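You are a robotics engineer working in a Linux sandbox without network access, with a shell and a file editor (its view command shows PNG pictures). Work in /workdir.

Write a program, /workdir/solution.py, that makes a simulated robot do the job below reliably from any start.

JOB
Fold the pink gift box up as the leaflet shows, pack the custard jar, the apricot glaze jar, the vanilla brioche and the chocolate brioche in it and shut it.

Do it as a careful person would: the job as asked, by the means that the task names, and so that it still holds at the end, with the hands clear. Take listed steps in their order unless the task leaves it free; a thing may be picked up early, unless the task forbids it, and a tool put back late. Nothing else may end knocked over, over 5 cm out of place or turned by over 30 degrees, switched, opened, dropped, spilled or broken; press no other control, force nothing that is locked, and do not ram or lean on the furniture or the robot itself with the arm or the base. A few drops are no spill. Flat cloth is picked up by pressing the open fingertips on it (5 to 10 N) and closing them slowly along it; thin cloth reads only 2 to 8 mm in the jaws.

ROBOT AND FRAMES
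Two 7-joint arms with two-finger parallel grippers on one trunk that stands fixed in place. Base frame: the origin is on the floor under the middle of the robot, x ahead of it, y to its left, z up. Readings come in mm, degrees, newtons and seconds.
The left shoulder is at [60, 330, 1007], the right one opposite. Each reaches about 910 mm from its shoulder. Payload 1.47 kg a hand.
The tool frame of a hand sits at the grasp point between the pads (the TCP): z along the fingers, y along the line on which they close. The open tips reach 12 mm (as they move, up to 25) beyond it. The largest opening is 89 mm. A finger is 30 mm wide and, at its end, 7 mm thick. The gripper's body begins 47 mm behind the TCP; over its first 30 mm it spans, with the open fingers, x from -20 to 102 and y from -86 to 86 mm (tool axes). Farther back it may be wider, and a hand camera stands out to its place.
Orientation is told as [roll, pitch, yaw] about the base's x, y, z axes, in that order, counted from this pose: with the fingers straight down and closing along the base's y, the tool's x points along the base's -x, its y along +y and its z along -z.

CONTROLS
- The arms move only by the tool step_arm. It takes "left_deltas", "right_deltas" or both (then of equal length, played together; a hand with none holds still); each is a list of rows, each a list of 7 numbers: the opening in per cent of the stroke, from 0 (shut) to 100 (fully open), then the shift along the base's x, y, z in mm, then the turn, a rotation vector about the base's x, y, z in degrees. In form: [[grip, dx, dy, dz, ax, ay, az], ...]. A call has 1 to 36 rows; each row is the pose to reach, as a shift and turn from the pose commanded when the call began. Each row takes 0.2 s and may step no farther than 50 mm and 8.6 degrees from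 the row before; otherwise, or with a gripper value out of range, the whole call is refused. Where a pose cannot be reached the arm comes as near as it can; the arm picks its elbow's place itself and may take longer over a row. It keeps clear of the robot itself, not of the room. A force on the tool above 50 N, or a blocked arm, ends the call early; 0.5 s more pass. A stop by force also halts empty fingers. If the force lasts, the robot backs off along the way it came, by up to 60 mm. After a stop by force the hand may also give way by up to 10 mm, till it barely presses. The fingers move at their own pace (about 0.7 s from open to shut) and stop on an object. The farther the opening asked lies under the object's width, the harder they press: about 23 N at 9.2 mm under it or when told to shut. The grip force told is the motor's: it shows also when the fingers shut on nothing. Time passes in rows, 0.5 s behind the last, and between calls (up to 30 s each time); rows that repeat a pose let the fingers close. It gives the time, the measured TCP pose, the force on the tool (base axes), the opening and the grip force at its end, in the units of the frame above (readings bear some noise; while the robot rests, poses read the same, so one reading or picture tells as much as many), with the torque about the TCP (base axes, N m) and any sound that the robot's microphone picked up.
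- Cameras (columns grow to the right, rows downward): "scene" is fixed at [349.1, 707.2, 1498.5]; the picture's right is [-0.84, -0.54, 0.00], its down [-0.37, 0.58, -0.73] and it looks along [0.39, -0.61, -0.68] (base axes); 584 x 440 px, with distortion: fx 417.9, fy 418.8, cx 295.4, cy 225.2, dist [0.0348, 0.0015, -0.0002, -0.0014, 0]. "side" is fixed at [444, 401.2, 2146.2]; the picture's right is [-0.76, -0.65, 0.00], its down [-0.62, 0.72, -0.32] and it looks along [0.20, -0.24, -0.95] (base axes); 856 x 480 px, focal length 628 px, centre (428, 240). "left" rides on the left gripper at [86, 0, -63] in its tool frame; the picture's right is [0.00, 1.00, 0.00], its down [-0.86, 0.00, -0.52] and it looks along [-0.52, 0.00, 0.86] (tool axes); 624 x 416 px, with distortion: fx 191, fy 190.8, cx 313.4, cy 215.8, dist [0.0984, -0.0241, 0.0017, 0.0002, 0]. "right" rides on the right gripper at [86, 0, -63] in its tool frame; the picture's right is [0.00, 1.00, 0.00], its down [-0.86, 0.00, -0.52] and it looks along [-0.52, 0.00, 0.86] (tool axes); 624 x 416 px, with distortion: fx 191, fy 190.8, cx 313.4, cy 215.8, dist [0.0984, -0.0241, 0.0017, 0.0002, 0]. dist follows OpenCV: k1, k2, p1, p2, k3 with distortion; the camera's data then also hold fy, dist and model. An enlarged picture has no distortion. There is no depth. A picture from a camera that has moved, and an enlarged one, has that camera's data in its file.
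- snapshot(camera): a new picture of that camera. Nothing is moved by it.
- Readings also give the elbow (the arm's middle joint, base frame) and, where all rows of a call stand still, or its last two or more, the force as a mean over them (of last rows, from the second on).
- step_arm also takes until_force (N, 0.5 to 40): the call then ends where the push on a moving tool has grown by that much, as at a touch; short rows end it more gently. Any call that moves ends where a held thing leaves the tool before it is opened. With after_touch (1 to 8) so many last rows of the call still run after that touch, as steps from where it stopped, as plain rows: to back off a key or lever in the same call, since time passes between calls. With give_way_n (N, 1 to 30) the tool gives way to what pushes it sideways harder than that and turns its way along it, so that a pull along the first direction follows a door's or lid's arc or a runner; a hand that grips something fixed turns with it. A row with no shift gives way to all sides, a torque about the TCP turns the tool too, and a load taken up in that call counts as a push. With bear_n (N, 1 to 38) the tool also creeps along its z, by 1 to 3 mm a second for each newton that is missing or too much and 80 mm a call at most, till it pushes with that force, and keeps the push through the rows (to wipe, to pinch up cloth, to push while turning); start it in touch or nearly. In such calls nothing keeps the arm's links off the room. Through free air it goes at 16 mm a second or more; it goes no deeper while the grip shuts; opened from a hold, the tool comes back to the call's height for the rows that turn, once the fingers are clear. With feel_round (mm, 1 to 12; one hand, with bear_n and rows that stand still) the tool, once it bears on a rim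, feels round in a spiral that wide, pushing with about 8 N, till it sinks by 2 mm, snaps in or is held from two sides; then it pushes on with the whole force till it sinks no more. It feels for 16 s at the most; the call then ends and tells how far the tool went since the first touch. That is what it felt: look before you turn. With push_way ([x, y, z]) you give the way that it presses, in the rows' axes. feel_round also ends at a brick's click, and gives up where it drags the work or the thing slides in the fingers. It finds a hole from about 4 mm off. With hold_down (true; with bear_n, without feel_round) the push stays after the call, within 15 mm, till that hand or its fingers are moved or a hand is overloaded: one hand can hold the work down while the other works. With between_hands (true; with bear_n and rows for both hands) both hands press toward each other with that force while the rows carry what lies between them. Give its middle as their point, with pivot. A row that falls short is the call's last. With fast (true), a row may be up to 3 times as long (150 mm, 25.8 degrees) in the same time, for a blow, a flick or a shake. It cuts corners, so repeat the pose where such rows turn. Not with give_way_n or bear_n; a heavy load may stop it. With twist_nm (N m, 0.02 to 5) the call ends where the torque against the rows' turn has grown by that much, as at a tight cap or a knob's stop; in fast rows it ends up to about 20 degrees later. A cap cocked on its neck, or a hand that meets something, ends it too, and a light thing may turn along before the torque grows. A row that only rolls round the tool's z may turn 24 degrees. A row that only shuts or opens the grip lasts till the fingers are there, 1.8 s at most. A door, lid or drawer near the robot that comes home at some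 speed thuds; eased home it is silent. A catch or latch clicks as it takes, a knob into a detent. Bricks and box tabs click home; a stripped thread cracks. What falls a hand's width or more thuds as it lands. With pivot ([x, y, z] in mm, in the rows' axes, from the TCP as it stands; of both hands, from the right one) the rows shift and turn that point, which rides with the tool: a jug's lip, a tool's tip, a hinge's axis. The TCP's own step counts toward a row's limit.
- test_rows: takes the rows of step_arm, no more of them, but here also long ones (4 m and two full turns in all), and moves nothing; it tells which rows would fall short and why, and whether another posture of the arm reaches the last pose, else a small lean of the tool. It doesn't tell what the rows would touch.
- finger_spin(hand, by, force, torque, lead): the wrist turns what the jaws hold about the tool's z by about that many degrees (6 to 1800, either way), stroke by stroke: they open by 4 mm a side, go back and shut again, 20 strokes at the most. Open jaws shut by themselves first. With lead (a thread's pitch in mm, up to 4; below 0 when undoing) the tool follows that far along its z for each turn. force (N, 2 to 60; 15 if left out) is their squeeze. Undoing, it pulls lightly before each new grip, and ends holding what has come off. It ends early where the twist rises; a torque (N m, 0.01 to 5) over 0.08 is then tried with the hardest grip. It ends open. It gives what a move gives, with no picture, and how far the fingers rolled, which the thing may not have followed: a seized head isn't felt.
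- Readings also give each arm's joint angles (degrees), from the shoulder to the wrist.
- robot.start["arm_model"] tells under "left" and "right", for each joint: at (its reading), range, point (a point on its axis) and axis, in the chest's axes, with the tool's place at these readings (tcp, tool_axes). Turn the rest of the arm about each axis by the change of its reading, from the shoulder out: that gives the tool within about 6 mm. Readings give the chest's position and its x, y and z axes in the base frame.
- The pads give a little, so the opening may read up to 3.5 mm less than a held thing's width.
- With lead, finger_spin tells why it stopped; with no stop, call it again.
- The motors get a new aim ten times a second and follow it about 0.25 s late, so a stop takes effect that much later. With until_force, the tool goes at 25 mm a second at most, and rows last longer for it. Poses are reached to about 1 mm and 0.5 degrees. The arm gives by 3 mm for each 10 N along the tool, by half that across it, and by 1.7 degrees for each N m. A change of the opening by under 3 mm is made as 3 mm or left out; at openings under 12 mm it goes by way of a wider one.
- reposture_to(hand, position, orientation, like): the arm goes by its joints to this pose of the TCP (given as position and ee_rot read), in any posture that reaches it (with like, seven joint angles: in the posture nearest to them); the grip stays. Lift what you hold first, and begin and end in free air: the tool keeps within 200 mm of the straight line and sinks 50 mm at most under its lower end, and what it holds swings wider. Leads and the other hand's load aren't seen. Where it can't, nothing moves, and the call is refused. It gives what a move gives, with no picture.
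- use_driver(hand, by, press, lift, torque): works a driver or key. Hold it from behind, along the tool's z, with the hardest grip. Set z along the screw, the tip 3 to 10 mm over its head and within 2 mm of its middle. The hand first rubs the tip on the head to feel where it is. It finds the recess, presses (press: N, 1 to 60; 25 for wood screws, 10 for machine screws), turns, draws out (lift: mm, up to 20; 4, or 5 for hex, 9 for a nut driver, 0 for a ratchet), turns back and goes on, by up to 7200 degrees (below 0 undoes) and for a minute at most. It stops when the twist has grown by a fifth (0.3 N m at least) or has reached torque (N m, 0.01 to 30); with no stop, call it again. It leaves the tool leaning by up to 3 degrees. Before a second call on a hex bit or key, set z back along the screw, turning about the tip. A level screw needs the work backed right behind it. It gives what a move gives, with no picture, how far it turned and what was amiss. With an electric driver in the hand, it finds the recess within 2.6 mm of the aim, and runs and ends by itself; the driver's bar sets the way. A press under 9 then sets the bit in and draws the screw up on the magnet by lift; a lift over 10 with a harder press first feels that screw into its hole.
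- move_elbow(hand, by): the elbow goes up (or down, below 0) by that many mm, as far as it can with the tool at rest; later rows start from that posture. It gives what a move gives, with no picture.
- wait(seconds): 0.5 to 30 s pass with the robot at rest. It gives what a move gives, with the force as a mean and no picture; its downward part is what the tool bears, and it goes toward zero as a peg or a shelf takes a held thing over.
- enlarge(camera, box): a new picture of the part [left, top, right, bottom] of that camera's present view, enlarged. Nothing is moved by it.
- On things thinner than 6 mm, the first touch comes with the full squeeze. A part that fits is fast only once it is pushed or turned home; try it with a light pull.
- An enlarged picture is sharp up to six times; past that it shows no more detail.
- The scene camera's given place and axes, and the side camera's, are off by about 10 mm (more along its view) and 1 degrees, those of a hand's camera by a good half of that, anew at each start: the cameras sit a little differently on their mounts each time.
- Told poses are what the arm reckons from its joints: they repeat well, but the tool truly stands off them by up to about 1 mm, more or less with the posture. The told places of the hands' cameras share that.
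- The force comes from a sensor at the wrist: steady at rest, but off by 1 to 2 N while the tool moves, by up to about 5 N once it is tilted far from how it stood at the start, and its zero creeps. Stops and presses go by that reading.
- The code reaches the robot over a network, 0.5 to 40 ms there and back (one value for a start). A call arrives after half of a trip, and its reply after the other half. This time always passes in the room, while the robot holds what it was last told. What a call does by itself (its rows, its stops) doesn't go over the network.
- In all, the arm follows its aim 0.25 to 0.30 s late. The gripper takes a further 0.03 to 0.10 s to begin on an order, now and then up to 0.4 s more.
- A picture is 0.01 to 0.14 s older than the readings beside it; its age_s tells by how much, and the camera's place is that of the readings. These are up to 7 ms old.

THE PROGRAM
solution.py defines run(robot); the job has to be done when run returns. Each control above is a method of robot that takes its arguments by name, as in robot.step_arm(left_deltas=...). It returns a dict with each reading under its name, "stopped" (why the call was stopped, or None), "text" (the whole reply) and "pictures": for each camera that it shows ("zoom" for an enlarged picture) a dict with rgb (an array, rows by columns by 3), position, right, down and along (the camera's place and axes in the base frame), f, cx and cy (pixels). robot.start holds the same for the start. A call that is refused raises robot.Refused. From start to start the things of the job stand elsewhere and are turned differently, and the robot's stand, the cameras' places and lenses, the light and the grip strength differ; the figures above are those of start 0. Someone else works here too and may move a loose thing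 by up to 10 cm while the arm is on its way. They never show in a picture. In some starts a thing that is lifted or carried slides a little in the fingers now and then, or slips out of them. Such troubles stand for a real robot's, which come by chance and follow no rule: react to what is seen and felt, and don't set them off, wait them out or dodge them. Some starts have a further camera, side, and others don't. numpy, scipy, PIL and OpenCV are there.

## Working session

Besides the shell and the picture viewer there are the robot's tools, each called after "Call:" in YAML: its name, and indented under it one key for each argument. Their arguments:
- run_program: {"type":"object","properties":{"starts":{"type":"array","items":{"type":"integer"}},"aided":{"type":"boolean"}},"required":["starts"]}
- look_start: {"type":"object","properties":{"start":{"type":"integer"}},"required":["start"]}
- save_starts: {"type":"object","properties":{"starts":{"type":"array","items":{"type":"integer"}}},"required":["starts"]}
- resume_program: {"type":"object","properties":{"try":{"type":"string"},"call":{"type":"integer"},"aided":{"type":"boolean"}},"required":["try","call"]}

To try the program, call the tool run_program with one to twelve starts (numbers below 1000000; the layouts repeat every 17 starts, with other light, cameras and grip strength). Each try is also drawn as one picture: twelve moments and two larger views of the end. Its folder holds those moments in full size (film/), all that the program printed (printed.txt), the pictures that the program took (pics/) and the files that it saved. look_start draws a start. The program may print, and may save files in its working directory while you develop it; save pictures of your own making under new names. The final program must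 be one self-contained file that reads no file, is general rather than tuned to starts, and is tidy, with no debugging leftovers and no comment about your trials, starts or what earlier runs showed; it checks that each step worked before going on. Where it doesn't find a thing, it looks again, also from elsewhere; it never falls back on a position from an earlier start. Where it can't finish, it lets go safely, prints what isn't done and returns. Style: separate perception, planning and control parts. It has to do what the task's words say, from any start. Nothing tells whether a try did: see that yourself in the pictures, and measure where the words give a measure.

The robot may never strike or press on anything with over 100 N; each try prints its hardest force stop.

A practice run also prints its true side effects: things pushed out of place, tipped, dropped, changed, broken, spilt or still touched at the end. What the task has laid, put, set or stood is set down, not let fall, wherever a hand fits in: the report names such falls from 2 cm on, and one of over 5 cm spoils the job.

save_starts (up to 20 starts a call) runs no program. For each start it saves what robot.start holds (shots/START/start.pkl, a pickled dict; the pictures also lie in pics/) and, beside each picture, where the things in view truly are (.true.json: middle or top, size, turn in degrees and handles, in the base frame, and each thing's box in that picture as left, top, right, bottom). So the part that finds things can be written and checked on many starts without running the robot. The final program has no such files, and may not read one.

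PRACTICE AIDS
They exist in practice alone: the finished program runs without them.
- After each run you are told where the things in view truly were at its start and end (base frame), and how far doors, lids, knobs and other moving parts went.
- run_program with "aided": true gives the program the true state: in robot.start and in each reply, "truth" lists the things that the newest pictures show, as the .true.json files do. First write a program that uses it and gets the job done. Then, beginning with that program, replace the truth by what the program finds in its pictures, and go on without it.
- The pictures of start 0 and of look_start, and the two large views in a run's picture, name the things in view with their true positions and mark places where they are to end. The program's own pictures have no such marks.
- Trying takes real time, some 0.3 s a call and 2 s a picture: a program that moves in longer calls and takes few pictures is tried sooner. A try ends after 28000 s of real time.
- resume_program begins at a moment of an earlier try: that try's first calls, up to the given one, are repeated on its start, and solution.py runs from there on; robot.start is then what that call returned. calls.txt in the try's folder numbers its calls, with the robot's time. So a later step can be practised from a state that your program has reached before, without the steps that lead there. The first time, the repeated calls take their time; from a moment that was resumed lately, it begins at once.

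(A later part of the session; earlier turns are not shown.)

```bash
cd /workdir; cat parts/4_planning.py parts/5_control.py
```

```text
# ======================================================================================
# Planning: the shape of a hand, and its poses in the box's frame
# ======================================================================================

def hand_balls(pose):
    """Balls (x, y, z, radius) that cover a hand and its wrist."""
    half, tip = pose.w / 2, tip_length(pose.w)
    balls = [(0, 0, -68, 24), (-41, 0, -93, 24), (0, 0, -145, 46), (0, 0, -195, 46), (0, 0, -247, 52),
             (90, 0, -71, 28), (58, 0, -96, 14)]
    for k in (1, -1):
        balls += [(0, k * (half + 4), tip - 10, 14), (0, k * (half + 6), tip - 32, 17),
                  (0, k * (half + 19), tip - 56, 19), (0, k * 30, -68, 24), (0, k * 21, -105, 33)]
    balls = np.array(balls, float)
    return np.column_stack([balls[:, :3] @ pose.R.T + pose.p, balls[:, 3]])


def hand(tip, z, x, opening=0.0):
    """The pose that has the middle between the fingertips at tip."""
    R = axes(z, x)
    return Pose(np.asarray(tip, float) - R[:, 2] * tip_length(opening), R, opening)


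def nearest_spot(points, direction):
    """Of a fingertip's corners, where it first meets a surface when moved along direction."""
    ahead = points @ direction
    weight = np.exp((ahead - ahead.max()) / 3)
    spot = weight @ points / weight.sum()
    return spot + direction * (ahead.max() - spot @ direction)


SHUT_TIPS = np.array([(kx * x, ky * y, z) for x, y, z in ((12, 6, 0), (16, 6, -4), (8, 11, -5))
                      for kx in (1, -1) for ky in (1, -1)], float)


def against(point, direction, z, x):
    """The pose in which the shut fingertips touch a surface at point, pushing along direction."""
    return hand(np.asarray(point, float) - nearest_spot(SHUT_TIPS @ axes(z, x).T, unit(direction)), z, x)


def from_side(s, tilt, ahead=0.0):
    """Tool z and x for leaning in from side s and a little toward the lid, the camera toward the lid."""
    z = lean(-s * (90 - ahead), tilt)
    return z, s * np.cross(UP, z)


def camera_ahead(azimuth, distance, height=280, tilt=40):
    """A hand that looks at the box along azimuth, leaning that way with its camera on top."""
    way = vec(cos(azimuth), sin(azimuth), 0)
    return Pose(height * UP - distance * way, axes(lean(azimuth, tilt), way), 80)


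def camera_behind(azimuth, distance, height=290, tilt=8):
    """A hand that looks at the box along azimuth, past its own open fingers."""
    way = vec(cos(azimuth), sin(azimuth), 0)
    return Pose(height * UP - distance * way, axes(lean(azimuth, tilt), -way), 88)


def camera_beside(azimuth, distance, spin):
    """A hand that has the box to one side in its picture."""
    pose = camera_ahead(azimuth, distance, 270, 28)
    return pose.turned(pose.R[:, 2], spin, pose.p)


LOOK = {LEFT: camera_behind(-60, 140), RIGHT: camera_ahead(55, 170)}
SURVEY = [{LEFT: camera_ahead(-60, 180), RIGHT: camera_beside(55, 150, 85)},
          {LEFT: camera_beside(-70, 150, -85), RIGHT: camera_beside(55, 190, -85)},
          {LEFT: camera_behind(-60, 160), RIGHT: camera_ahead(55, 190)}]


def drag_pose(z):
    """Open fingertips on the flat left side panel."""
    return hand((10, 140, z), -UP, (1, 0, 0), 85)


def probe_pose(z):
    return hand((0, 40, z), -UP, (1, 0, 0))


def seesaw_pose(edge, angle, above=0.0):
    """Shut fingertips on the front panel where it overhangs the table's edge (at u = edge)."""
    lever = edge + 116
    tip = (edge - lever * cos(angle) - CARD * sin(angle) - 6, -35, CARD * cos(angle) - lever * sin(angle) + above)
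    return hand(tip, -UP, (0, 1, 0))


def hold_from_front(z):
    """Shut fingertips on the bottom, low enough for the lid to swing over them."""
    return hand((-28, -5, z + 4.7), lean(25, 52), (-sin(25), cos(25), 0))


def hold_from_left(u, z):
    return against((u, 88, z), -UP, lean(-80, 48), (1, 0, 0))


# angle of the back wall, elevation and azimuth of the hand, v and radius of its fingertips
BACK_PUSH = [(20, 22, -8, 112, 135), (40, 22, 0, 116, 133), (60, 22, 10, 120, 133), (90, 30, 18, 120, 135),
             (105, 50, 38, 116, 135), (118, 70, 60, 85, 110), (128, 82, 80, 65, 62), (140, 90, 80, 60, 58)]


def back_push(angle):
    """Fingertips under the left wing at first, and on the back wall at last."""
    elevation, azimuth, v, radius = lookup(BACK_PUSH, angle)
    along, normal = vec(cos(angle), 0, sin(angle)), vec(-sin(angle), 0, cos(angle))
    back = vec(cos(elevation) * sin(azimuth), cos(elevation) * cos(azimuth), sin(elevation))
    return against(vec(64, v, MID) + along * radius - normal * MID, normal, -back, (0, -1, 1))


def front_push(angle):
    along, normal, z = vec(-cos(angle), 0, sin(angle)), vec(sin(angle), 0, cos(angle)), lean(35, 55)
    radius = np.interp(angle, [0, 45], [52, 55])
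    return against(vec(-64, 40, MID) + along * radius - normal * MID, normal, z, np.cross(z, (0, 1, 0)))


def front_pinch(s, angle, opening=0.0, height=38):
    """The jaws of hand s round the front wall, which stands at angle."""
    up, side = vec(-cos(angle), 0, sin(angle)), vec(0, s, 0)
    z, x = -up * cos(35) - side * sin(35), up * sin(35) - side * cos(35)
    return hand(vec(-64, 45 * s, MID) + up * height, z, x).opened(opening)


def ear_push(s, end, wall, angle):
    """Fingertips behind the ear on side s of the back (end 1) or front (-1) wall, which stands at wall."""
    inward, side = vec(-end * sin(wall), 0, cos(wall)), vec(0, s, 0)
    along, normal = side * cos(angle) + inward * sin(angle), inward * cos(angle) - side * sin(angle)
    hinge = vec(end * (64 + 36 * cos(wall)), 100 * s, MID + 36 * sin(wall))
    return against(hinge + 44 * along - MID * normal, normal, *from_side(s, 55, 0 if end > 0 else 15))


def ear_press(z, opening):
    """Open jaws, one on the top of each left ear."""
    return hand((-3, 103, z), -UP, (0, 1, 0), opening)


def side_pinch(s, u, z, opening=0.0):
    """The jaws across side s: round both its ears, or round its finished wall."""
    return hand((u, 100 * s, z), lean(0, 32), (1, 0, 0)).opened(opening)


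FINGER_END = np.array([(k * x, y, z) for x, y, z in ((12, 0, -1), (16, 0, -4), (12, -6, 0), (16, -6, -4), (8, -11, -5))
                       for k in (1, -1)], float)


def flap_pose(s, point, normal, tilt, opening, forward):
    """The inner fingertip on the side flap at point (outward of its hinge, height); normal faces the finger."""
    back = vec(-sin(forward), s * cos(forward) * sin(tilt), cos(forward) * cos(tilt))
    across, R = vec(0, s * cos(tilt), -sin(tilt)), axes(-back, (1, 0, 0))
    spot = nearest_spot(FINGER_END @ np.array([R[:, 0], across, R[:, 2]]), -vec(0, s * normal[0], normal[1]))
    tip = vec(-5, s * (103 + point[0]), point[1]) - spot * (0, 1, 1) + across * opening / 2
    return hand(tip, -back, (1, 0, 0), opening)


def flap_lift(s, angle):
    normal = vec(sin(angle), -cos(angle))
    point = np.interp(angle, [10, 90], [127, 120]) * vec(cos(angle), sin(angle)) + MID * normal + (0, MID)
    return flap_pose(s, point, normal, np.interp(angle, [10, 50], [53, 62]), 0, np.interp(angle, [10, 80], [10, 30]))


# angle of the inner wall, tilt and opening of the hand, radius of the inner fingertip and its lift
FLAP_ROLL = [(0, 62, 0, 45, 0), (15, 62, 35, 45, 0), (30, 60, 58, 45, 0), (60, 42, 60, 45, 0), (90, 20, 55, 45, 0),
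             (120, 0, 50, 47, 0), (145, -15, 44, 48, 0), (160, -15, 33.5, 48, 0), (170, -15, 26, 48, 3),
             (180, -15, 18, 48, 6)]


def flap_roll(s, angle):
    """One finger rolls the inner wall over the ears while the other keeps the outer wall upright."""
    tilt, opening, radius, lift = lookup(FLAP_ROLL, angle)
    normal = vec(cos(angle), sin(angle))
    point = vec(-7 * sin(angle / 2) - radius * sin(angle), 73 + 7 * cos(angle / 2) + radius * cos(angle) + lift)
    return flap_pose(s, point + MID * normal, normal, tilt, opening, 28)


def seat_pose(s, z):
    return against((0, 97.5 * s, z), -UP, lean(0, 28), (1, 0, 0))


def grasp_pose(foot, azimuth, tilt, opening):
    """The pads on either side of an item that stands at foot."""
    R = axes(lean(azimuth, tilt), (cos(azimuth), sin(azimuth), 0))
    return Pose(np.asarray(foot, float) + 27 * UP - R[:, 2] * (tip_length(50) - 10), R, opening)


def lid_frame(panel, lid, angle=0.0):
    """Rotation and shift of the lid, or of a flap of it folded by angle, on the finished box."""
    return panel_frames({"back": 89.5, panel: angle, "lid": lid})[panel]


def panel_pinch(frame, spot, back, camera, opening):
    R, t = frame
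    return hand(R @ vec(*spot, MID) + t, -R @ vec(*back, 0), R @ vec(*camera, 0)).opened(opening)


def tuck_pinch(lid, angle, opening=0.0):
    """The right hand's jaws round the tuck flap's right corner."""
    return panel_pinch(lid_frame("tuck", lid, angle), (294, -58), (cos(50), -sin(50)), (-sin(50), -cos(50)), opening)


def wing_pinch(s, lid, angle, opening=0.0):
    return panel_pinch(lid_frame(("wing", s), lid, angle), (212, 134 * s), (sin(58), s * cos(58)),
                       (cos(58), -s * sin(58)), opening)


PAD_END = np.array([(k * x, y, z) for x, y, z in ((12, 0, -1), (16, 0, -4), (12, 6, 0), (16, 6, -4))
                    for k in (1, -1)], float)


def lid_corner(s, lid, opening=50, gap=0.0, out=0.0):
    """One finger gap behind the lid, the other on the wing, which it folds in as out goes to nought."""
    R, t = lid_frame("lid", lid)
    follow = lid_frame("lid", -8 + 0.4 * (lid + 8))[0]
    tool = axes(-follow @ vec(cos(25), s * sin(25), 0), follow @ vec(-sin(25), s * cos(25), -1))
    pad = (PAD_END + (0, opening / 2, 0)) * (1, -np.sign(tool[1, 1] * s), 1) @ tool.T
    spot = R @ vec(134 + np.interp(lid, [0, 55], [104, 84]), s * (56.5 + out), -gap) + t
    return hand(spot - pad[np.argmax(pad @ R[:, 2])], tool[:, 2], tool[:, 0], opening)


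def tuck_push(lid, angle, radius):
    R, t = lid_frame("tuck", lid, angle)
    z = lean(40, 58)
    return against(R @ vec(258 + radius, -30, 0) + t, R[:, 2], z, np.cross(z, (0, 1, 0)))


def lid_press(lid, deeper=0.0):
    R, t = lid_frame("lid", lid)
    return against(R @ vec(242, -25, deeper) + t, R[:, 2], *from_side(RIGHT, 35, 30))


# ======================================================================================
# Planning: where to work, and in which posture of the arm
# ======================================================================================

def board_gap(board, points):
    """How far each point lies outside the board, seen from above."""
    outline = board.astype(np.float32)
    return np.array([-cv2.pointPolygonTest(outline, (float(p[0]), float(p[1])), True) for p in points])


def clear_of_board(board, box, poses=(), margin=12):
    """Whether the box's low parts, and hands in these poses, keep off the board and the things on it."""
    top = box["z"] + BOARD_HEIGHT + ITEM_HEIGHT + 8
    points = outline_points(box.frames(), box.frame.o + 1000 * UP)[0]
    balls = np.vstack([np.column_stack([points[::2], np.full(len(points[::2]), margin)])]
                      + [hand_balls(box.frame.pose(q)) - (0, 0, 0, 8) for q in poses])
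    balls = balls[balls[:, 2] - balls[:, 3] < top]
    return (board_gap(board, balls) > balls[:, 3]).all()


def working_spot(table, board, box, inward, poses=(), margin=12):
    """The place, inward of the table's edge and square to it, as near the right arm as the board allows."""
    for y in np.arange(120, 450, 5.0):
        spot = Frame(*table.point((inward, y, 0)), table.yaw)
        if all(clear_of_board(board, box.at(Frame(*(spot.o + (0, more, 0)), spot.yaw)), poses, margin)
               for more in (0, 40, 80)):
            return spot
    raise Trouble("there is no room beside the board")


def slide_path(board, box, goal):
    """Frames along which the box can slide to goal without meeting the board."""
    start, end = (vec(f.o[0], f.o[1], f.yaw) for f in (box.frame, goal))
    end[2] = start[2] + wrap(end[2] - start[2])
    for detour in (0, 30, 60, 90, 130):
        places = [start + t * (end - start) + (0, detour * np.sin(np.pi * t) ** 0.5, 0) for t in np.linspace(0.1, 1, 10)]
        path = [Frame(x, y, box["z"], yaw) for x, y, yaw in places]
        if all(clear_of_board(board, box.at(f), margin=6) for f in path[1:]):
            break
    return path


class Arm:
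    """The kinematics of one arm, from the robot's own model."""

    def __init__(self, model, chest, turn):
        self.at, self.range = np.array(model["at"], float), np.array(model["range"], float)
        self.points = np.array(model["point"]) @ turn.T + chest
        self.axes = np.array(model["axis"]) @ turn.T
        self.tcp, self.tool = turn @ model["tcp"] + chest, turn @ np.array(model["tool_axes"]).T
        self.shoulder = self.points[0]

    def forward(self, joints):
        R, t, points, directions = np.eye(3), np.zeros(3), [], []
        for point, axis, angle in zip(self.points, self.axes, joints - self.at):
            points.append(R @ point + t)
            directions.append(R @ axis)
            turn = rot(axis, angle)
            R, t = R @ turn, R @ (point - turn @ point) + t
        return R @ self.tcp + t, R @ self.tool, np.array(points), np.array(directions)

    def solve(self, pose, joints):
        """Joint angles for the pose, near these and with the same third one, or None."""
        joints, free = np.array(joints, float), np.arange(7) != 2
        for _ in range(40):
            p, R, points, directions = self.forward(joints)
            miss = np.r_[pose.p - p, 200 * np.radians(to_rotvec(pose.R @ R.T))]
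            if np.linalg.norm(miss) < 1:
                joints = wrap(joints)
                return joints if (abs(joints - self.range.mean(axis=1)) < np.ptp(self.range, axis=1) / 2 - 3).all() else None
            slope = np.vstack([np.cross(directions, p - points).T, 200 * directions.T]) * free
            step = np.degrees(slope.T @ np.linalg.solve(slope @ slope.T + 100 * np.eye(6), miss))
            joints += step * min(1, 25 / abs(step).max())
        return None

    def postures(self, pose):
        """Postures that reach the pose, the plainest first: elbow up, wrist unturned."""
        reach = pose.backed(247).p - self.shoulder
        azimuth, found = np.degrees(np.arctan2(reach[1], reach[0])), []
        for swivel in (0, 30, -30, 60, -60):
            some = [self.solve(pose, (azimuth - swivel, 10, swivel, 100, roll, bend, 0))
                    for roll, bend in ((0, 70), (0, -40), (100, 50), (-100, 50))]
            for joints in sorted((j for j in some if j is not None), key=lambda j: abs(j[4])):
                if all(abs(joints - other).max() > 10 for other in found):
                    found.append(joints)
                    yield joints


# ======================================================================================
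# Control: moving the arms and reading them
# ======================================================================================

STROKE = 88.9


class OutOfReach(Trouble):
    """An arm cannot take a pose."""


class Slipped(Trouble):
    """What the hand carried has left it."""


def trouble_of(reply):
    if not reply["stopped"]:
        return OutOfReach("a pose is out of reach")
    return Slipped("a thing slipped") if "left the tool" in reply["stopped"] else Trouble(reply["stopped"])


class Rig:
    """The two arms and their cameras."""

    def __init__(self, robot):
        self.robot = robot
        self.readings = robot.start
        chest, turn = np.array(robot.start["chest position"]), np.array(robot.start["chest axes"]).T
        self.arm = {s: Arm(robot.start["arm_model"][NAME[s]], chest, turn) for s in SIDES}
        self.sent = {s: self.measured(s) for s in SIDES}
        self.aim = dict(self.sent)
        self.mounts = {camera: np.zeros(6) for camera in MOUNT_DOUBT}
        self.clicks = 0

    # ---- readings

    def note(self, reply):
        self.readings = reply
        self.clicks += sum(line.count("click") for line in reply["text"].split("\n") if "heard" in line)
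        return reply

    def measured(self, s):
        turn = Rotation.from_euler("xyz", self.readings[NAME[s] + "_ee_rot"], degrees=True).as_matrix()
        return Pose(self.readings[NAME[s] + "_position"], turn @ TOOL_DOWN, self.readings[NAME[s] + "_opening"])

    def force(self, s):
        return np.array(self.readings[NAME[s] + "_wrist_force"], float)

    def arm_balls(self, s):
        """Balls that cover an arm between its shoulder and its wrist."""
        pose, elbow = self.measured(s), np.array(self.readings[NAME[s] + "_elbow"], float)
        wrist = pose.backed(247).p
        chain = np.vstack([np.linspace(self.arm[s].shoulder, elbow, 6), np.linspace(elbow, wrist, 8)])
        return np.column_stack([chain, np.full(len(chain), 85.0)])

    def view(self, camera, picture):
        view = View(camera, picture, self.mounts[camera])
        for s in SIDES:
            if NAME[s] != camera:
                view.hide_balls(self.arm_balls(s))
                view.hide_balls(hand_balls(self.measured(s)) + (0, 0, 0, 8))
        return view

    def snapshot(self, camera):
        return self.view(camera, self.robot.snapshot(camera=camera)["pictures"][camera])

    def close_up(self, view, points):
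        """A new, enlarged picture of these points by the camera of view, which has not moved."""
        pixels = view.project(points)
        low, high = np.maximum(pixels.min(axis=0) - 12, 0), np.minimum(pixels.max(axis=0) + 12, view.size)
        if (high - low).min() < 24:
            return view
        reply = self.robot.enlarge(camera=view.camera, box=[int(x) for x in (*low, *high)])
        return self.view(view.camera, reply["pictures"]["zoom"])

    # ---- paths

    def swing_spin(self, s, pose):
        """The tool's lean and its spin, counted so that the camera never passes the arm's own shoulder."""
        z = pose.R[:, 2]
        axis = np.cross(-UP, z)
        swing = axis / max(np.linalg.norm(axis), 1e-9) * np.degrees(np.arctan2(np.linalg.norm(axis), -z[2]))
        rest = from_rotvec(-swing) @ pose.R @ TOOL_DOWN
        spin = np.degrees(np.arctan2(rest[1, 0], rest[0, 0]))
        reach = pose.backed(150).p - self.arm[s].shoulder
        azimuth = np.degrees(np.arctan2(reach[1], reach[0]))
        return vec(swing[0], swing[1], azimuth + s * ((s * (spin - azimuth)) % 360))

    def rows(self, starts, paths, mm, deg):
        """The hands' paths in step with each other, cut into rows of at most mm and deg."""
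        rows, last = [], dict(starts)
        for i in range(max(len(path) for path in paths.values())):
            goal = {s: path[min(i, len(path) - 1)] for s, path in paths.items()}
            turn = {s: (self.swing_spin(s, last[s]), self.swing_spin(s, goal[s])) for s in paths}
            count = max(max(np.linalg.norm(goal[s].p - last[s].p) / mm,
                            1.1 * np.linalg.norm(turn[s][1] - turn[s][0]) / deg) for s in paths)
            count = max(1, int(np.ceil(count - 1e-6)))
            for t in np.arange(1, count + 1) / count:
                row = {}
                for s in paths:
                    a, b, spin = turn[s][0] + t * (turn[s][1] - turn[s][0])
                    R = from_rotvec((a, b, 0)) @ rot(UP, spin) @ TOOL_DOWN
                    tip = (1 - t) * last[s].backed(-20).p + t * goal[s].backed(-20).p
                    row[s] = Pose(tip, R, goal[s].w).backed(20)
                rows.append(row)
            last = goal
        return rows

    def deltas(self, rows):
        """The rows as the robot takes them: from the last commanded pose, turns counted on past a half."""
        arguments = {}
        for s in rows[0]:
            lines, turn = [], np.zeros(3)
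            for row in rows:
                short = to_rotvec(row[s].R @ self.sent[s].R.T)
                long = short * (1 - 360 / max(np.linalg.norm(short), 1e-6))
                turn = short if np.linalg.norm(short - turn) <= np.linalg.norm(long - turn) else long
                grip = np.clip(100 * row[s].w / STROKE, 0, 100)
                lines.append([float(x) for x in (grip, *(row[s].p - self.sent[s].p), *turn)])
            arguments[NAME[s] + "_deltas"] = lines
        return arguments

    def one_call(self, rows):
        """How many of the rows fit into one call."""
        for i, row in enumerate(rows[:36]):
            if any(np.linalg.norm(to_rotvec(row[s].R @ self.sent[s].R.T)) > 160 for s in row):
                return max(i, 1)
        return min(len(rows), 36)

    def resume_from_measured(self):
        self.sent = {s: self.measured(s).opened(self.sent[s].w) for s in SIDES}

    # ---- moves

    def go(self, paths, frame=None, mm=40, deg=8, carrying=False):
        """Move the hands along their paths ({side: pose or poses}, in frame if one is given)."""
        paths = {s: path if isinstance(path, list) else [path] for s, path in paths.items()}
        paths = {s: [frame.pose(q) if frame else q for q in path] for s, path in paths.items()}
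        rows = self.rows(self.sent, paths, mm, deg)
        while rows:
            count = self.one_call(rows)
            reply = self.note(self.robot.step_arm(**self.deltas(rows[:count])))
            self.sent.update(rows[count - 1])
            stopped = reply["stopped"] or ""
            if not stopped and "out of reach" not in reply["text"]:
                self.aim.update(rows[count - 1])
                rows = rows[count:]
                continue
            done = re.search(r"row (\d+)", stopped or reply["text"])
            done = min(int(done.group(1)) if done else count, count)
            for s, pose in rows[done - 1].items():
                self.sent[s] = pose
            self.resume_from_measured()
            if carrying or "left the tool" not in stopped:
                self.aim = dict(self.sent)
                raise trouble_of(reply)
            rest = rows[min(done, len(rows) - 1):]
            rows = self.rows(self.sent, {s: [row.get(s, self.aim[s]) for row in rest] for s in SIDES}, mm + 1, deg + 0.5)

    def shift(self, s, by, mm=40):
        self.go({s: self.aim[s].shifted(by)}, mm=mm)

    def grip(self, openings):
        self.go({s: [self.aim[s].opened(w)] * 4 for s, w in openings.items()})

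    def feel(self, s, by, force):
        """Move straight on until the push has grown by force.  Gives how far it went, or None if it met nothing."""
        start, way = self.sent[s], unit(by)
        rows = self.rows(self.sent, {s: [start.shifted(by)]}, max(2.0, np.linalg.norm(by) / 35), 8)
        reply = self.note(self.robot.step_arm(**self.deltas(rows), until_force=force))
        stopped = reply["stopped"]
        gone = (self.measured(s).p - start.p) @ way
        self.aim[s] = self.sent[s] = start.shifted(way * gone if stopped else by)
        if stopped and "as much as was asked" not in stopped:
            self.resume_from_measured()
            self.aim = dict(self.sent)
            raise trouble_of(reply)
        return gone if stopped else None

    def wait(self, seconds):
        self.note(self.robot.wait(seconds=seconds))

    # ---- postures

    def joints(self, s):
        return np.array(self.readings[NAME[s] + "_joint angles"], float)

    def reposture(self, s, pose, joints):
        angles = Rotation.from_matrix(pose.R @ TOOL_DOWN).as_euler("xyz", degrees=True)
        try:
            reply = self.note(self.robot.reposture_to(hand=NAME[s], position=pose.p.tolist(),
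                                                      orientation=angles.tolist(), like=joints.tolist()))
        except self.robot.Refused:
            return False
        self.aim[s] = self.sent[s] = Pose(pose.p, pose.R, self.sent[s].w)
        if reply["stopped"]:
            self.resume_from_measured()
        return not reply["stopped"]

    def reaches(self, s, path):
        """Whether the arm can follow this path from where it is."""
        path = path[::len(path) // 20 + 1] + path[-1:]
        rows = self.rows(self.sent, {s: path}, 400, 50)
        return "fall short" not in self.robot.test_rows(**self.deltas(rows[:36]))["text"]

    def fly(self, poses, frame=None):
        """Bring the hands through free air to these poses, and the arms into their plain postures."""
        poses = {s: frame.pose(q) if frame else q for s, q in poses.items()}
        try:
            self.go(poses, mm=45)
        except OutOfReach:
            pass
        for s, pose in poses.items():
            for joints in itertools.islice(self.arm[s].postures(pose), 3):
                there = np.linalg.norm(self.sent[s].p - pose.p) < 1
                if there and abs(joints - self.joints(s)).max() < 25 or self.reposture(s, pose, joints):
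                    break

    def prepare(self, s, path, frame):
        """Go to the path's first pose, in free air, and take a posture from which the rest is in reach."""
        first, *rest = [frame.pose(q) for q in path]
        try:
            self.go({s: first}, mm=45)
            if self.reaches(s, rest):
                return
        except OutOfReach:
            pass
        for joints in self.arm[s].postures(first):
            if self.reposture(s, first, joints) and self.reaches(s, rest):
                self.go({s: first})
                return
        raise OutOfReach(f"the {NAME[s]} arm cannot follow its path")
```

```bash
cd /workdir; cat parts/6_job.py parts/dev.py
```

```text
# ======================================================================================
# The steps of the job
# ======================================================================================

PLACE = {"x": 5, "y": 5, "yaw": 2}
PARK = {s: Pose((390, 500 * s, 1080), axes(-UP, (1, 0, 0)), 0) for s in SIDES}


def require(condition, complaint):
    if not condition:
        raise Trouble(complaint)


def arc(pose_at, first, last, step=5):
    return [pose_at(angle) for angle in sweep(first, last, step)]


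class Job:
    def __init__(self, robot):
        self.rig = Rig(robot)
        self.box = self.table = self.board = self.scene = None
        self.views = []

    # ---- looking

    def pictures(self, box):
        """What both hands' cameras and the scene camera show of the box."""
        self.views = [self.rig.snapshot(NAME[s]) for s in SIDES] + [self.rig.close_up(self.scene, box.corners())]
        return self.views

    def glance(self, folds=None):
        """Measure the box's place and these folds ({panel: how far it may be off}) from where the hands are."""
        box = refit_box(self.pictures(self.box), self.box, {**PLACE, **(folds or {})})
        share, count = agreement(self.views, box)
        require(share > 0.6 and count > 30, "the box does not show as it should")
        self.box = box

    def look(self, folds=None, sides=SIDES):
        """The same from above the box and, failing that, from other places."""
        for turn, higher in ((0, 0), (25, 50), (-20, 50)):
            above = Frame(self.box["x"], self.box["y"], self.box["z"] + higher, turn)
            self.rig.fly({s: LOOK[s] for s in sides}, above)
            try:
                return self.glance(folds)
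            except Trouble:
                pass
        raise Trouble("the box does not show as it should")

    def feel_height(self, box):
        """The table's height, by a touch on the blank."""
        rig = self.rig
        rig.go({LEFT: box.frame.pose(probe_pose(200)), RIGHT: PARK[RIGHT]}, mm=45)
        rig.go({LEFT: probe_pose(18)}, box.frame)
        require(rig.feel(LEFT, -30 * UP, 2) is not None, "the table is not where it seems to be")
        height = rig.measured(LEFT).backed(-tip_length(0)).p[2] - CARD
        rig.go({LEFT: probe_pose(200)}, box.frame)
        return height

    def survey(self):
        """Find the blank, the table's edge and the board, and learn how the cameras sit on their mounts."""
        rig, unknown = self.rig, {"x": 50, "y": 50, "z": 50, "yaw": 10}
        views = [rig.snapshot(camera) for camera in ("scene", "left", "right")]
        self.scene = views[0]
        box = search_flat_blank(views, np.arange(620, 861, 30))
        box = fit_box(views, box, unknown, rig.mounts, (40, 30, 25, 18, 12, 8, 5, 4))
        middle = Frame(*box.frame.point((55, 0, 0)), 0)
        views = views[1:]
        for poses in SURVEY:
            rig.fly(poses, middle)
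            views += [rig.snapshot(NAME[s]) for s in SIDES]
        views.append(rig.close_up(self.scene, box.corners()))
        box = fit_box(views, box, unknown, rig.mounts)
        self.box, self.views = fit_box(views, box.but({"z": self.feel_height(box)}), PLACE, rig.mounts), views
        self.scene.set_mount(rig.mounts["scene"])
        shares = [agreement([view], self.box) for view in views]
        require(sum(count for _, count in shares) > 500 and all(share > 0.7 or count < 60 for share, count in shares),
                "the flat blank is not found")
        self.table = find_table_edge(views, self.box)
        require(self.table is not None, "the table's edge is not found")
        self.board = find_board(views + [self.scene], self.table)
        require(self.board is not None, "the board is not found")
        self.look()

    # ---- the front and back walls

    def bring_to_edge(self):
        """Slide the blank square to the table's edge, so that its front panel overhangs."""
        rig = self.rig
        for _ in range(5):
            spot = working_spot(self.table, self.board, self.box, 80, margin=18)
            off = spot.local(self.box.frame.o)
            if abs(off[0]) < 4 and -8 < off[1] < 25 and abs(wrap(self.box["yaw"] - spot.yaw)) < 2.5:
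                return
            frame = self.box.frame
            rig.go({LEFT: [frame.pose(drag_pose(z)) for z in (200, 50)], RIGHT: PARK[RIGHT]}, mm=45)
            self.glance()
            if np.linalg.norm(self.box.frame.o - frame.o) < 10:
                rig.go({LEFT: drag_pose(12)}, frame)
                rig.go({LEFT: drag_pose(-3)}, frame, mm=4)
                rig.go({LEFT: [f.pose(drag_pose(-3)) for f in slide_path(self.board, self.box, spot)]}, mm=12, deg=3)
                rig.go({LEFT: [drag_pose(-3)] * 2 + [drag_pose(z) for z in (4, 15, 200)]}, spot)
                self.box = self.box.at(spot)
            self.look()
        raise Trouble("the blank will not slide to the table's edge")

    def fold_back_wall(self):
        """Tip the blank over the table's edge to get a finger under it, hold it down and swing the wall over."""
        rig, flat = self.rig, self.box["back"] < 30
        if flat:
            self.bring_to_edge()
        frame, first = self.box.frame, 20 if flat else self.box["back"] - 12
        beside = back_push(first).shifted((0, 65, 0))
        rig.prepare(LEFT, [beside.shifted((0, 0, 130)), beside] + arc(back_push, first, 142, 12), frame)
        rig.go({LEFT: beside}, frame)
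        if flat:
            edge = -self.table.local(frame.point((0, -35, 0)))[0]
            rig.prepare(RIGHT, [seesaw_pose(edge, 0, 130), seesaw_pose(edge, 26), hold_from_front(60)], frame)
            rig.go({RIGHT: seesaw_pose(edge, 0, 12)}, frame)
            rig.go({RIGHT: [seesaw_pose(edge, a, -a / 17) for a in (0, 13, 26)]}, frame, mm=3)
        rig.go({LEFT: back_push(first)}, frame, mm=15)
        if flat:
            rig.go({RIGHT: [seesaw_pose(edge, 13), seesaw_pose(edge, 0, 10)]}, frame, mm=4)
            rig.go({RIGHT: seesaw_pose(edge, 0, 90)}, frame)
        rig.prepare(RIGHT, [hold_from_front(110), hold_from_front(-8)], frame)
        rig.go({RIGHT: hold_from_front(30)}, frame)
        rig.go({RIGHT: hold_from_front(-8)}, frame, mm=5)
        rig.go({LEFT: arc(back_push, first, 142, 4)}, frame, mm=15)
        rig.wait(30)
        rig.go({LEFT: arc(back_push, 142, 68, 4)}, frame, mm=15)
        rig.go({LEFT: [back_push(68).shifted(d) for d in ((0, 80, 20), (-40, 140, 150))],
                RIGHT: [hold_from_front(15), hold_from_front(140).shifted((-20, -50, 0))]}, frame)
        self.box = self.box.but({"back": 78, "lid": -6})
        self.look({"back": 20, "lid": 8, ("back ear", LEFT): 10, ("back ear", RIGHT): 10, ("wing", LEFT): 8})
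        require(self.box["back"] > 62, "the back wall does not stand")

    def fold_front_wall(self):
        """Lift the overhanging front panel, then crease it far past upright with the bottom held down."""
        rig, flat = self.rig, self.box["front"] < 30
        if flat:
            self.bring_to_edge()
        frame, first = self.box.frame, -14 if flat else self.box["front"] - 18
        before = front_push(first).shifted((-45, 0, 0))
        rig.prepare(LEFT, [hold_from_left(0, 150).shifted((-30, 60, 0)), hold_from_left(0, -5)], frame)
        rig.go({LEFT: hold_from_left(0, 15)}, frame)
        rig.prepare(RIGHT, [before.shifted((30, -60, 150)), before] + arc(front_push, first, 142, 15), frame)
        rig.go({RIGHT: [before.shifted((0, 0, 70)), before]}, frame)
        rig.go({LEFT: hold_from_left(0, -5), RIGHT: front_push(first)}, frame, mm=8)
        rig.go({RIGHT: arc(front_push, first, 110, 4) + arc(front_push, 110, 50, 4)}, frame, mm=15)
        rig.go({LEFT: [hold_from_left(0, 12), hold_from_left(35, 12)]}, frame)
        rig.go({LEFT: hold_from_left(35, -5)}, frame, mm=5)
        rig.go({RIGHT: arc(front_push, 50, 142, 4)}, frame, mm=15)
        rig.wait(30)
        rig.go({RIGHT: arc(front_push, 142, 62, 4)}, frame, mm=15)
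        rig.go({LEFT: [hold_from_left(35, 15), hold_from_left(10, 150).shifted((0, 70, 0))],
                RIGHT: [front_push(62).shifted(d) for d in ((-30, -30, 40), (-20, -70, 150))]}, frame)
        self.box = self.box.but({"front": 79})
        self.look({"front": 20, "back": 4, "lid": 4})
        require(self.box["front"] > 62, "the front wall does not stand")

    # ---- the ears

    def hold_front_wall(self, s):
        """Take the front wall in hand s and stand it upright."""
        rig, frame, angle = self.rig, self.box.frame, self.box["front"]
        rig.go({-s: PARK[-s]}, mm=45)
        rig.prepare(s, [front_pinch(s, angle, 45, 190), front_pinch(s, angle, 45)], frame)
        rig.go({s: front_pinch(s, angle, 45)}, frame)
        rig.grip({s: 0})
        require(1 < rig.measured(s).w < 6, "the front wall is not in the hand")
        rig.go({s: [front_pinch(s, 90.5), front_pinch(s, 90.5).shifted((0, 0, -3))]}, frame, mm=8)
        self.box = self.box.but({"front": 90.5})

    def carry(self, s, spot):
        """Slide the box to spot by the front wall that hand s holds."""
        held = front_pinch(s, 90.5)
        path = [self.box.frame] + slide_path(self.board, self.box, spot)
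        self.rig.go({s: [f.pose(held.shifted(UP)) for f in path] + [spot.pose(held.shifted(-3 * UP))]}, mm=15, deg=3)
        self.box = self.box.at(spot)

    def free_front_wall(self, s):
        self.rig.grip({s: 40})
        self.rig.go({s: front_pinch(s, 88, 40, 170)}, self.box.frame)

    def side_spot(self):
        """A place for folding the sides, with room for the right hand beside the board."""
        room = [ear_push(RIGHT, end, 85, angle).shifted((0, -out, 0))
                for end in (1, -1) for angle, out in ((-30, 40), (30, 0), (140, 0))]
        return working_spot(self.table, self.board, self.box, max(84, 470 - self.table.o[0]), room, 15)

    def fold_ears(self, s):
        """Crease both ears of side s inward while the other hand holds the front wall."""
        rig = self.rig
        self.hold_front_wall(-s)
        self.carry(-s, self.side_spot())
        self.look({"back": 4, "lid": 4, ("back ear", s): 10, ("front ear", s): 5}, [s])
        frame, out = self.box.frame, vec(0, 45 * s, 0)
        for end, wall in ((1, "back"), (-1, "front")):
            push = functools.partial(ear_push, s, end, self.box[wall])
            first = min(self.box[wall + " ear", s], 50) - 25
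            rig.prepare(s, [push(first).shifted(out + 110 * UP), push(first), push(70), push(142)], frame)
            rig.go({s: [push(first).shifted(out), push(first)]}, frame)
            rig.go({s: arc(push, first, 142, 8)}, frame, mm=12)
            rig.wait(10)
            rig.go({s: arc(push, 142, 60, 8) + [push(60).shifted(out + 40 * UP)]}, frame, mm=12)
            self.box = self.box.but({(wall + " ear", s): 82})
        rig.shift(s, 100 * UP)
        self.free_front_wall(-s)
        self.box = self.box.but({"front": 80})
        self.look({"front": 5, "back": 5, "lid": 4, ("back ear", s): 15, ("front ear", s): 15})
        require(min(self.box["back ear", s], self.box["front ear", s]) > 62, f"a {NAME[s]} ear does not stay in")

    # ---- the side walls

    def square_walls(self):
        """Stand both walls upright by pressing on the left ears, then keep them so by the right ears."""
        rig, frame = self.rig, self.box.frame
        rig.prepare(LEFT, [ear_press(200, 88), ear_press(60, 60)], frame)
        rig.prepare(RIGHT, [side_pinch(RIGHT, -50, 170, 45), side_pinch(RIGHT, 7, 28, 45)], frame)
        rig.go({LEFT: ear_press(88, 88)}, frame)
        rig.go({LEFT: ear_press(68, 88)}, frame, mm=3)
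        steps = ((67, 76), (66, 64), (63, 56), (61, 56), (61, 62))
        rig.go({LEFT: [ear_press(z, w) for z, w in steps for _ in range(3)]}, frame)
        rig.shift(LEFT, UP * (rig.measured(LEFT).p[2] + 2 - rig.aim[LEFT].p[2]), mm=1)
        rig.go({RIGHT: [side_pinch(RIGHT, -40, 130, 45), side_pinch(RIGHT, 7, 28, 45)]}, frame)
        rig.grip({RIGHT: 0})
        require(1 < rig.measured(RIGHT).w < 7, "the right ears are not in the hand")
        rig.go({LEFT: [ear_press(90, 62), ear_press(170, 66)]}, frame)
        rig.shift(RIGHT, -3 * UP)
        self.box = self.box.but({"front": 89.5, "back": 89.5, ("back ear", RIGHT): 90, ("front ear", RIGHT): 90})

    def roll_side(self, s):
        """Raise side flap s, roll it over the ears and press its tabs home.  The other hand holds the box."""
        rig, frame = self.rig, self.box.frame
        lift, roll = functools.partial(flap_lift, s), functools.partial(flap_roll, s)
        first, held = 22, rig.aim[-s]
        rig.prepare(s, [lift(first).backed(60).shifted(110 * UP)] + arc(lift, first, 90, 35) + arc(roll, 0, 180, 15), frame)
        tilted = held.turned(frame.R[:, 0], 15 * s, frame.point((0, -103 * s, 0))).shifted(3 * UP)
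        rig.go({s: frame.pose(lift(first).backed(60)), -s: tilted}, deg=3)
        rig.go({s: lift(first)}, frame, mm=15)
        rig.go({-s: held}, deg=3)
        rig.go({s: arc(lift, first, 90)}, frame, mm=15)
        rig.go({s: arc(roll, 0, 180)}, frame, mm=8)
        rig.grip({s: 4})
        rig.shift(s, -7 * UP, mm=2)
        rig.grip({s: 40})
        rig.shift(s, frame.R @ (-40, 0, 90))
        rig.go({s: [seat_pose(s, 115), seat_pose(s, 82)]}, frame)
        rig.feel(s, -30 * UP, 25)
        rig.go({s: [seat_pose(s, 110), seat_pose(s, 170).shifted((-30, 30 * s, 0))]}, frame)
        self.box = self.box.but({("outer", s): 90, ("top", s): 90, ("inner", s): 90, "front": 89.5, "back": 89.5,
                                 ("back ear", s): 90, ("front ear", s): 90})

    def check_side(self, s, clicks):
        self.look({"lid": 4, ("outer", s): 15, ("top", s): 15})
        require(self.rig.clicks > clicks and self.box["outer", s] > 80, f"the {NAME[s]} wall is not locked")
        self.box = self.box.but({("outer", s): 90, ("top", s): 90})

    def fold_left_wall(self):
        clicks = self.rig.clicks
        self.square_walls()
        self.roll_side(LEFT)
        self.rig.grip({RIGHT: 30})
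        self.rig.go({RIGHT: side_pinch(RIGHT, -50, 170, 30)}, self.box.frame)
        self.check_side(LEFT, clicks)

    def fold_right_wall(self):
        clicks = self.rig.clicks
        self.hold_front_wall(LEFT)
        self.roll_side(RIGHT)
        self.carry(LEFT, working_spot(self.table, self.board, self.box, max(118, 490 - self.table.o[0]), margin=65))
        self.free_front_wall(LEFT)
        self.check_side(RIGHT, clicks)

    def steps(self):
        return [("finding the blank and the board", self.survey),
                ("folding the back wall", self.fold_back_wall),
                ("folding the front wall", self.fold_front_wall),
                ("folding the left ears", functools.partial(self.fold_ears, LEFT)),
                ("folding the right ears", functools.partial(self.fold_ears, RIGHT)),
                ("folding the left wall", self.fold_left_wall),
                ("folding the right wall", self.fold_right_wall)]


# ---------------------------------------------------------------- development wrapper
import pickle, traceback, sys, os
TN={"front wall":"front","back wall":"back","lid":"lid","tuck flap":"tuck"}
for _s in SIDES:
    for a,b in (("front ear","front ear"),("back ear","back ear"),("lid wing","wing"),("outer wall","outer"),("wall top","top"),("inner wall","inner")): TN[f"{NAME[_s]} {a}"]=(b,_s)
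def short(k): return k if isinstance(k,str) else NAME[k[1]][0].upper()+"".join(w[0] for w in k[0].split())
class Spy:
    def __init__(s,robot): s.r=robot; s.start=robot.start; s.Refused=robot.Refused; s.truth={}; s.when={}; s.n=0; s.moved=0; s.see(robot.start)
    def see(s,r):
        for t in r.get("truth") or []:
            n=t["name"].replace("pink gift box","").strip() or "box"; n=TN.get(n,n); s.truth[n]=t; s.when[n]=s.n
    def __getattr__(s,name):
        def call(**k):
            try: r=getattr(s.r,name)(**k)
            except s.Refused as e: print("   refused",name,str(e)[:90]); s.n+=1; raise
            s.n+=1
            if name in("step_arm","reposture_to","wait"): s.moved=s.n
            s.see(r)
            ex=[l for l in r["text"].split("\n") if ("heard" in l or "stopped in" in l or "out of reach" in l or "fall short" in l) and "as much as was" not in l]
            if ex: print(f"   #{s.r._n} {name[:4]}",re.sub(r"the commanded pose.*|\(1 is at the shoulder\)|row \d+, ","", " | ".join(ex))[:170])
            return r
        return call
    def fresh(s): return [k for k in s.truth if s.when[k]>=s.moved]
def tell(job,tag,folds=()):
    sp=job.rig.robot; b=job.box; o=f"{tag} #{sp.r._n} box {b['x']:.1f},{b['y']:.1f},{b['yaw']:.1f} ag%.2f/%d"%agreement(job.views,b)
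    if "box" in sp.fresh():
        t=sp.truth["box"]; o+=f" err({b['x']-t['centre'][0]:.1f},{b['y']-t['centre'][1]:.1f},{wrap(b['yaw']-90-t['yaw']):.1f})"+(f" TILT{t['tilt']}" if t.get('tilt',0)>1 else "")
    for k in PANELS:
        t=sp.truth[k]["now"] if k in sp.fresh() and "now" in sp.truth[k] else None
        if k in folds: o+=f" {short(k)}={b[k]:.0f}"+(f"/{t:.0f}" if t is not None else "")
        elif t is not None and abs(t-b[k])>2.5: o+=f" ({short(k)}={b[k]:.0f}/{t:.0f})"
    print(o)
def spy_on(job):
    g=job.glance
    def glance(folds=None):
        try: g(folds)
        finally: tell(job,"  see",folds or ())
    job.glance=glance
def peek(job,tag,*names):
    sp=job.rig.robot
    for cam in ("side","left","right","scene"):
        if all(n in sp.fresh() for n in names): break
        try: sp.snapshot(camera=cam)
        except Exception: pass
    print(f"  peek {tag} #{sp.r._n}"," ".join(f"{short(n)}={sp.truth[n]['now']:.1f}" for n in names if n in sp.fresh()),*[np.round(job.rig.force(s),1) for s in SIDES],[round(job.rig.measured(s).w,1) for s in SIDES])
def run(robot):
    job=Job(Spy(robot)); spy_on(job); steps=job.steps(); first=0
    if RESUME:
        d=pickle.loads(RESUME); first=d.pop("i"); job.rig.mounts=d.pop("mounts")
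        job.box=Box(d.pop("box")); job.table=Frame(*d.pop("table")); job.__dict__.update(d); job.scene=job.rig.snapshot("scene")
    for i,(name,step) in list(enumerate(steps))[first:LAST]:
        try: step()
        except Trouble as e:
            print("TROUBLE",name,e,"line",[f.lineno for f in traceback.extract_tb(sys.exc_info()[2])][1:3]); return
        if i==0: tell(job,"survey"); print("   z %.1f edge %.1f yaw %.1f"%(job.box["z"],job.table.o[0],job.table.yaw),np.round(job.board.mean(0)),[(c[0],np.round(m,1).tolist()) for c,m in job.rig.mounts.items()])
        pickle.dump(dict(i=i+1,mounts=job.rig.mounts,box=job.box.values,table=(*job.table.o,job.table.yaw),board=job.board),open(f"state{i+1}.pkl","wb"))
        print(f"== {i+1} done: {name} #{robot._n} t={job.rig.readings['time']:.0f}")
```

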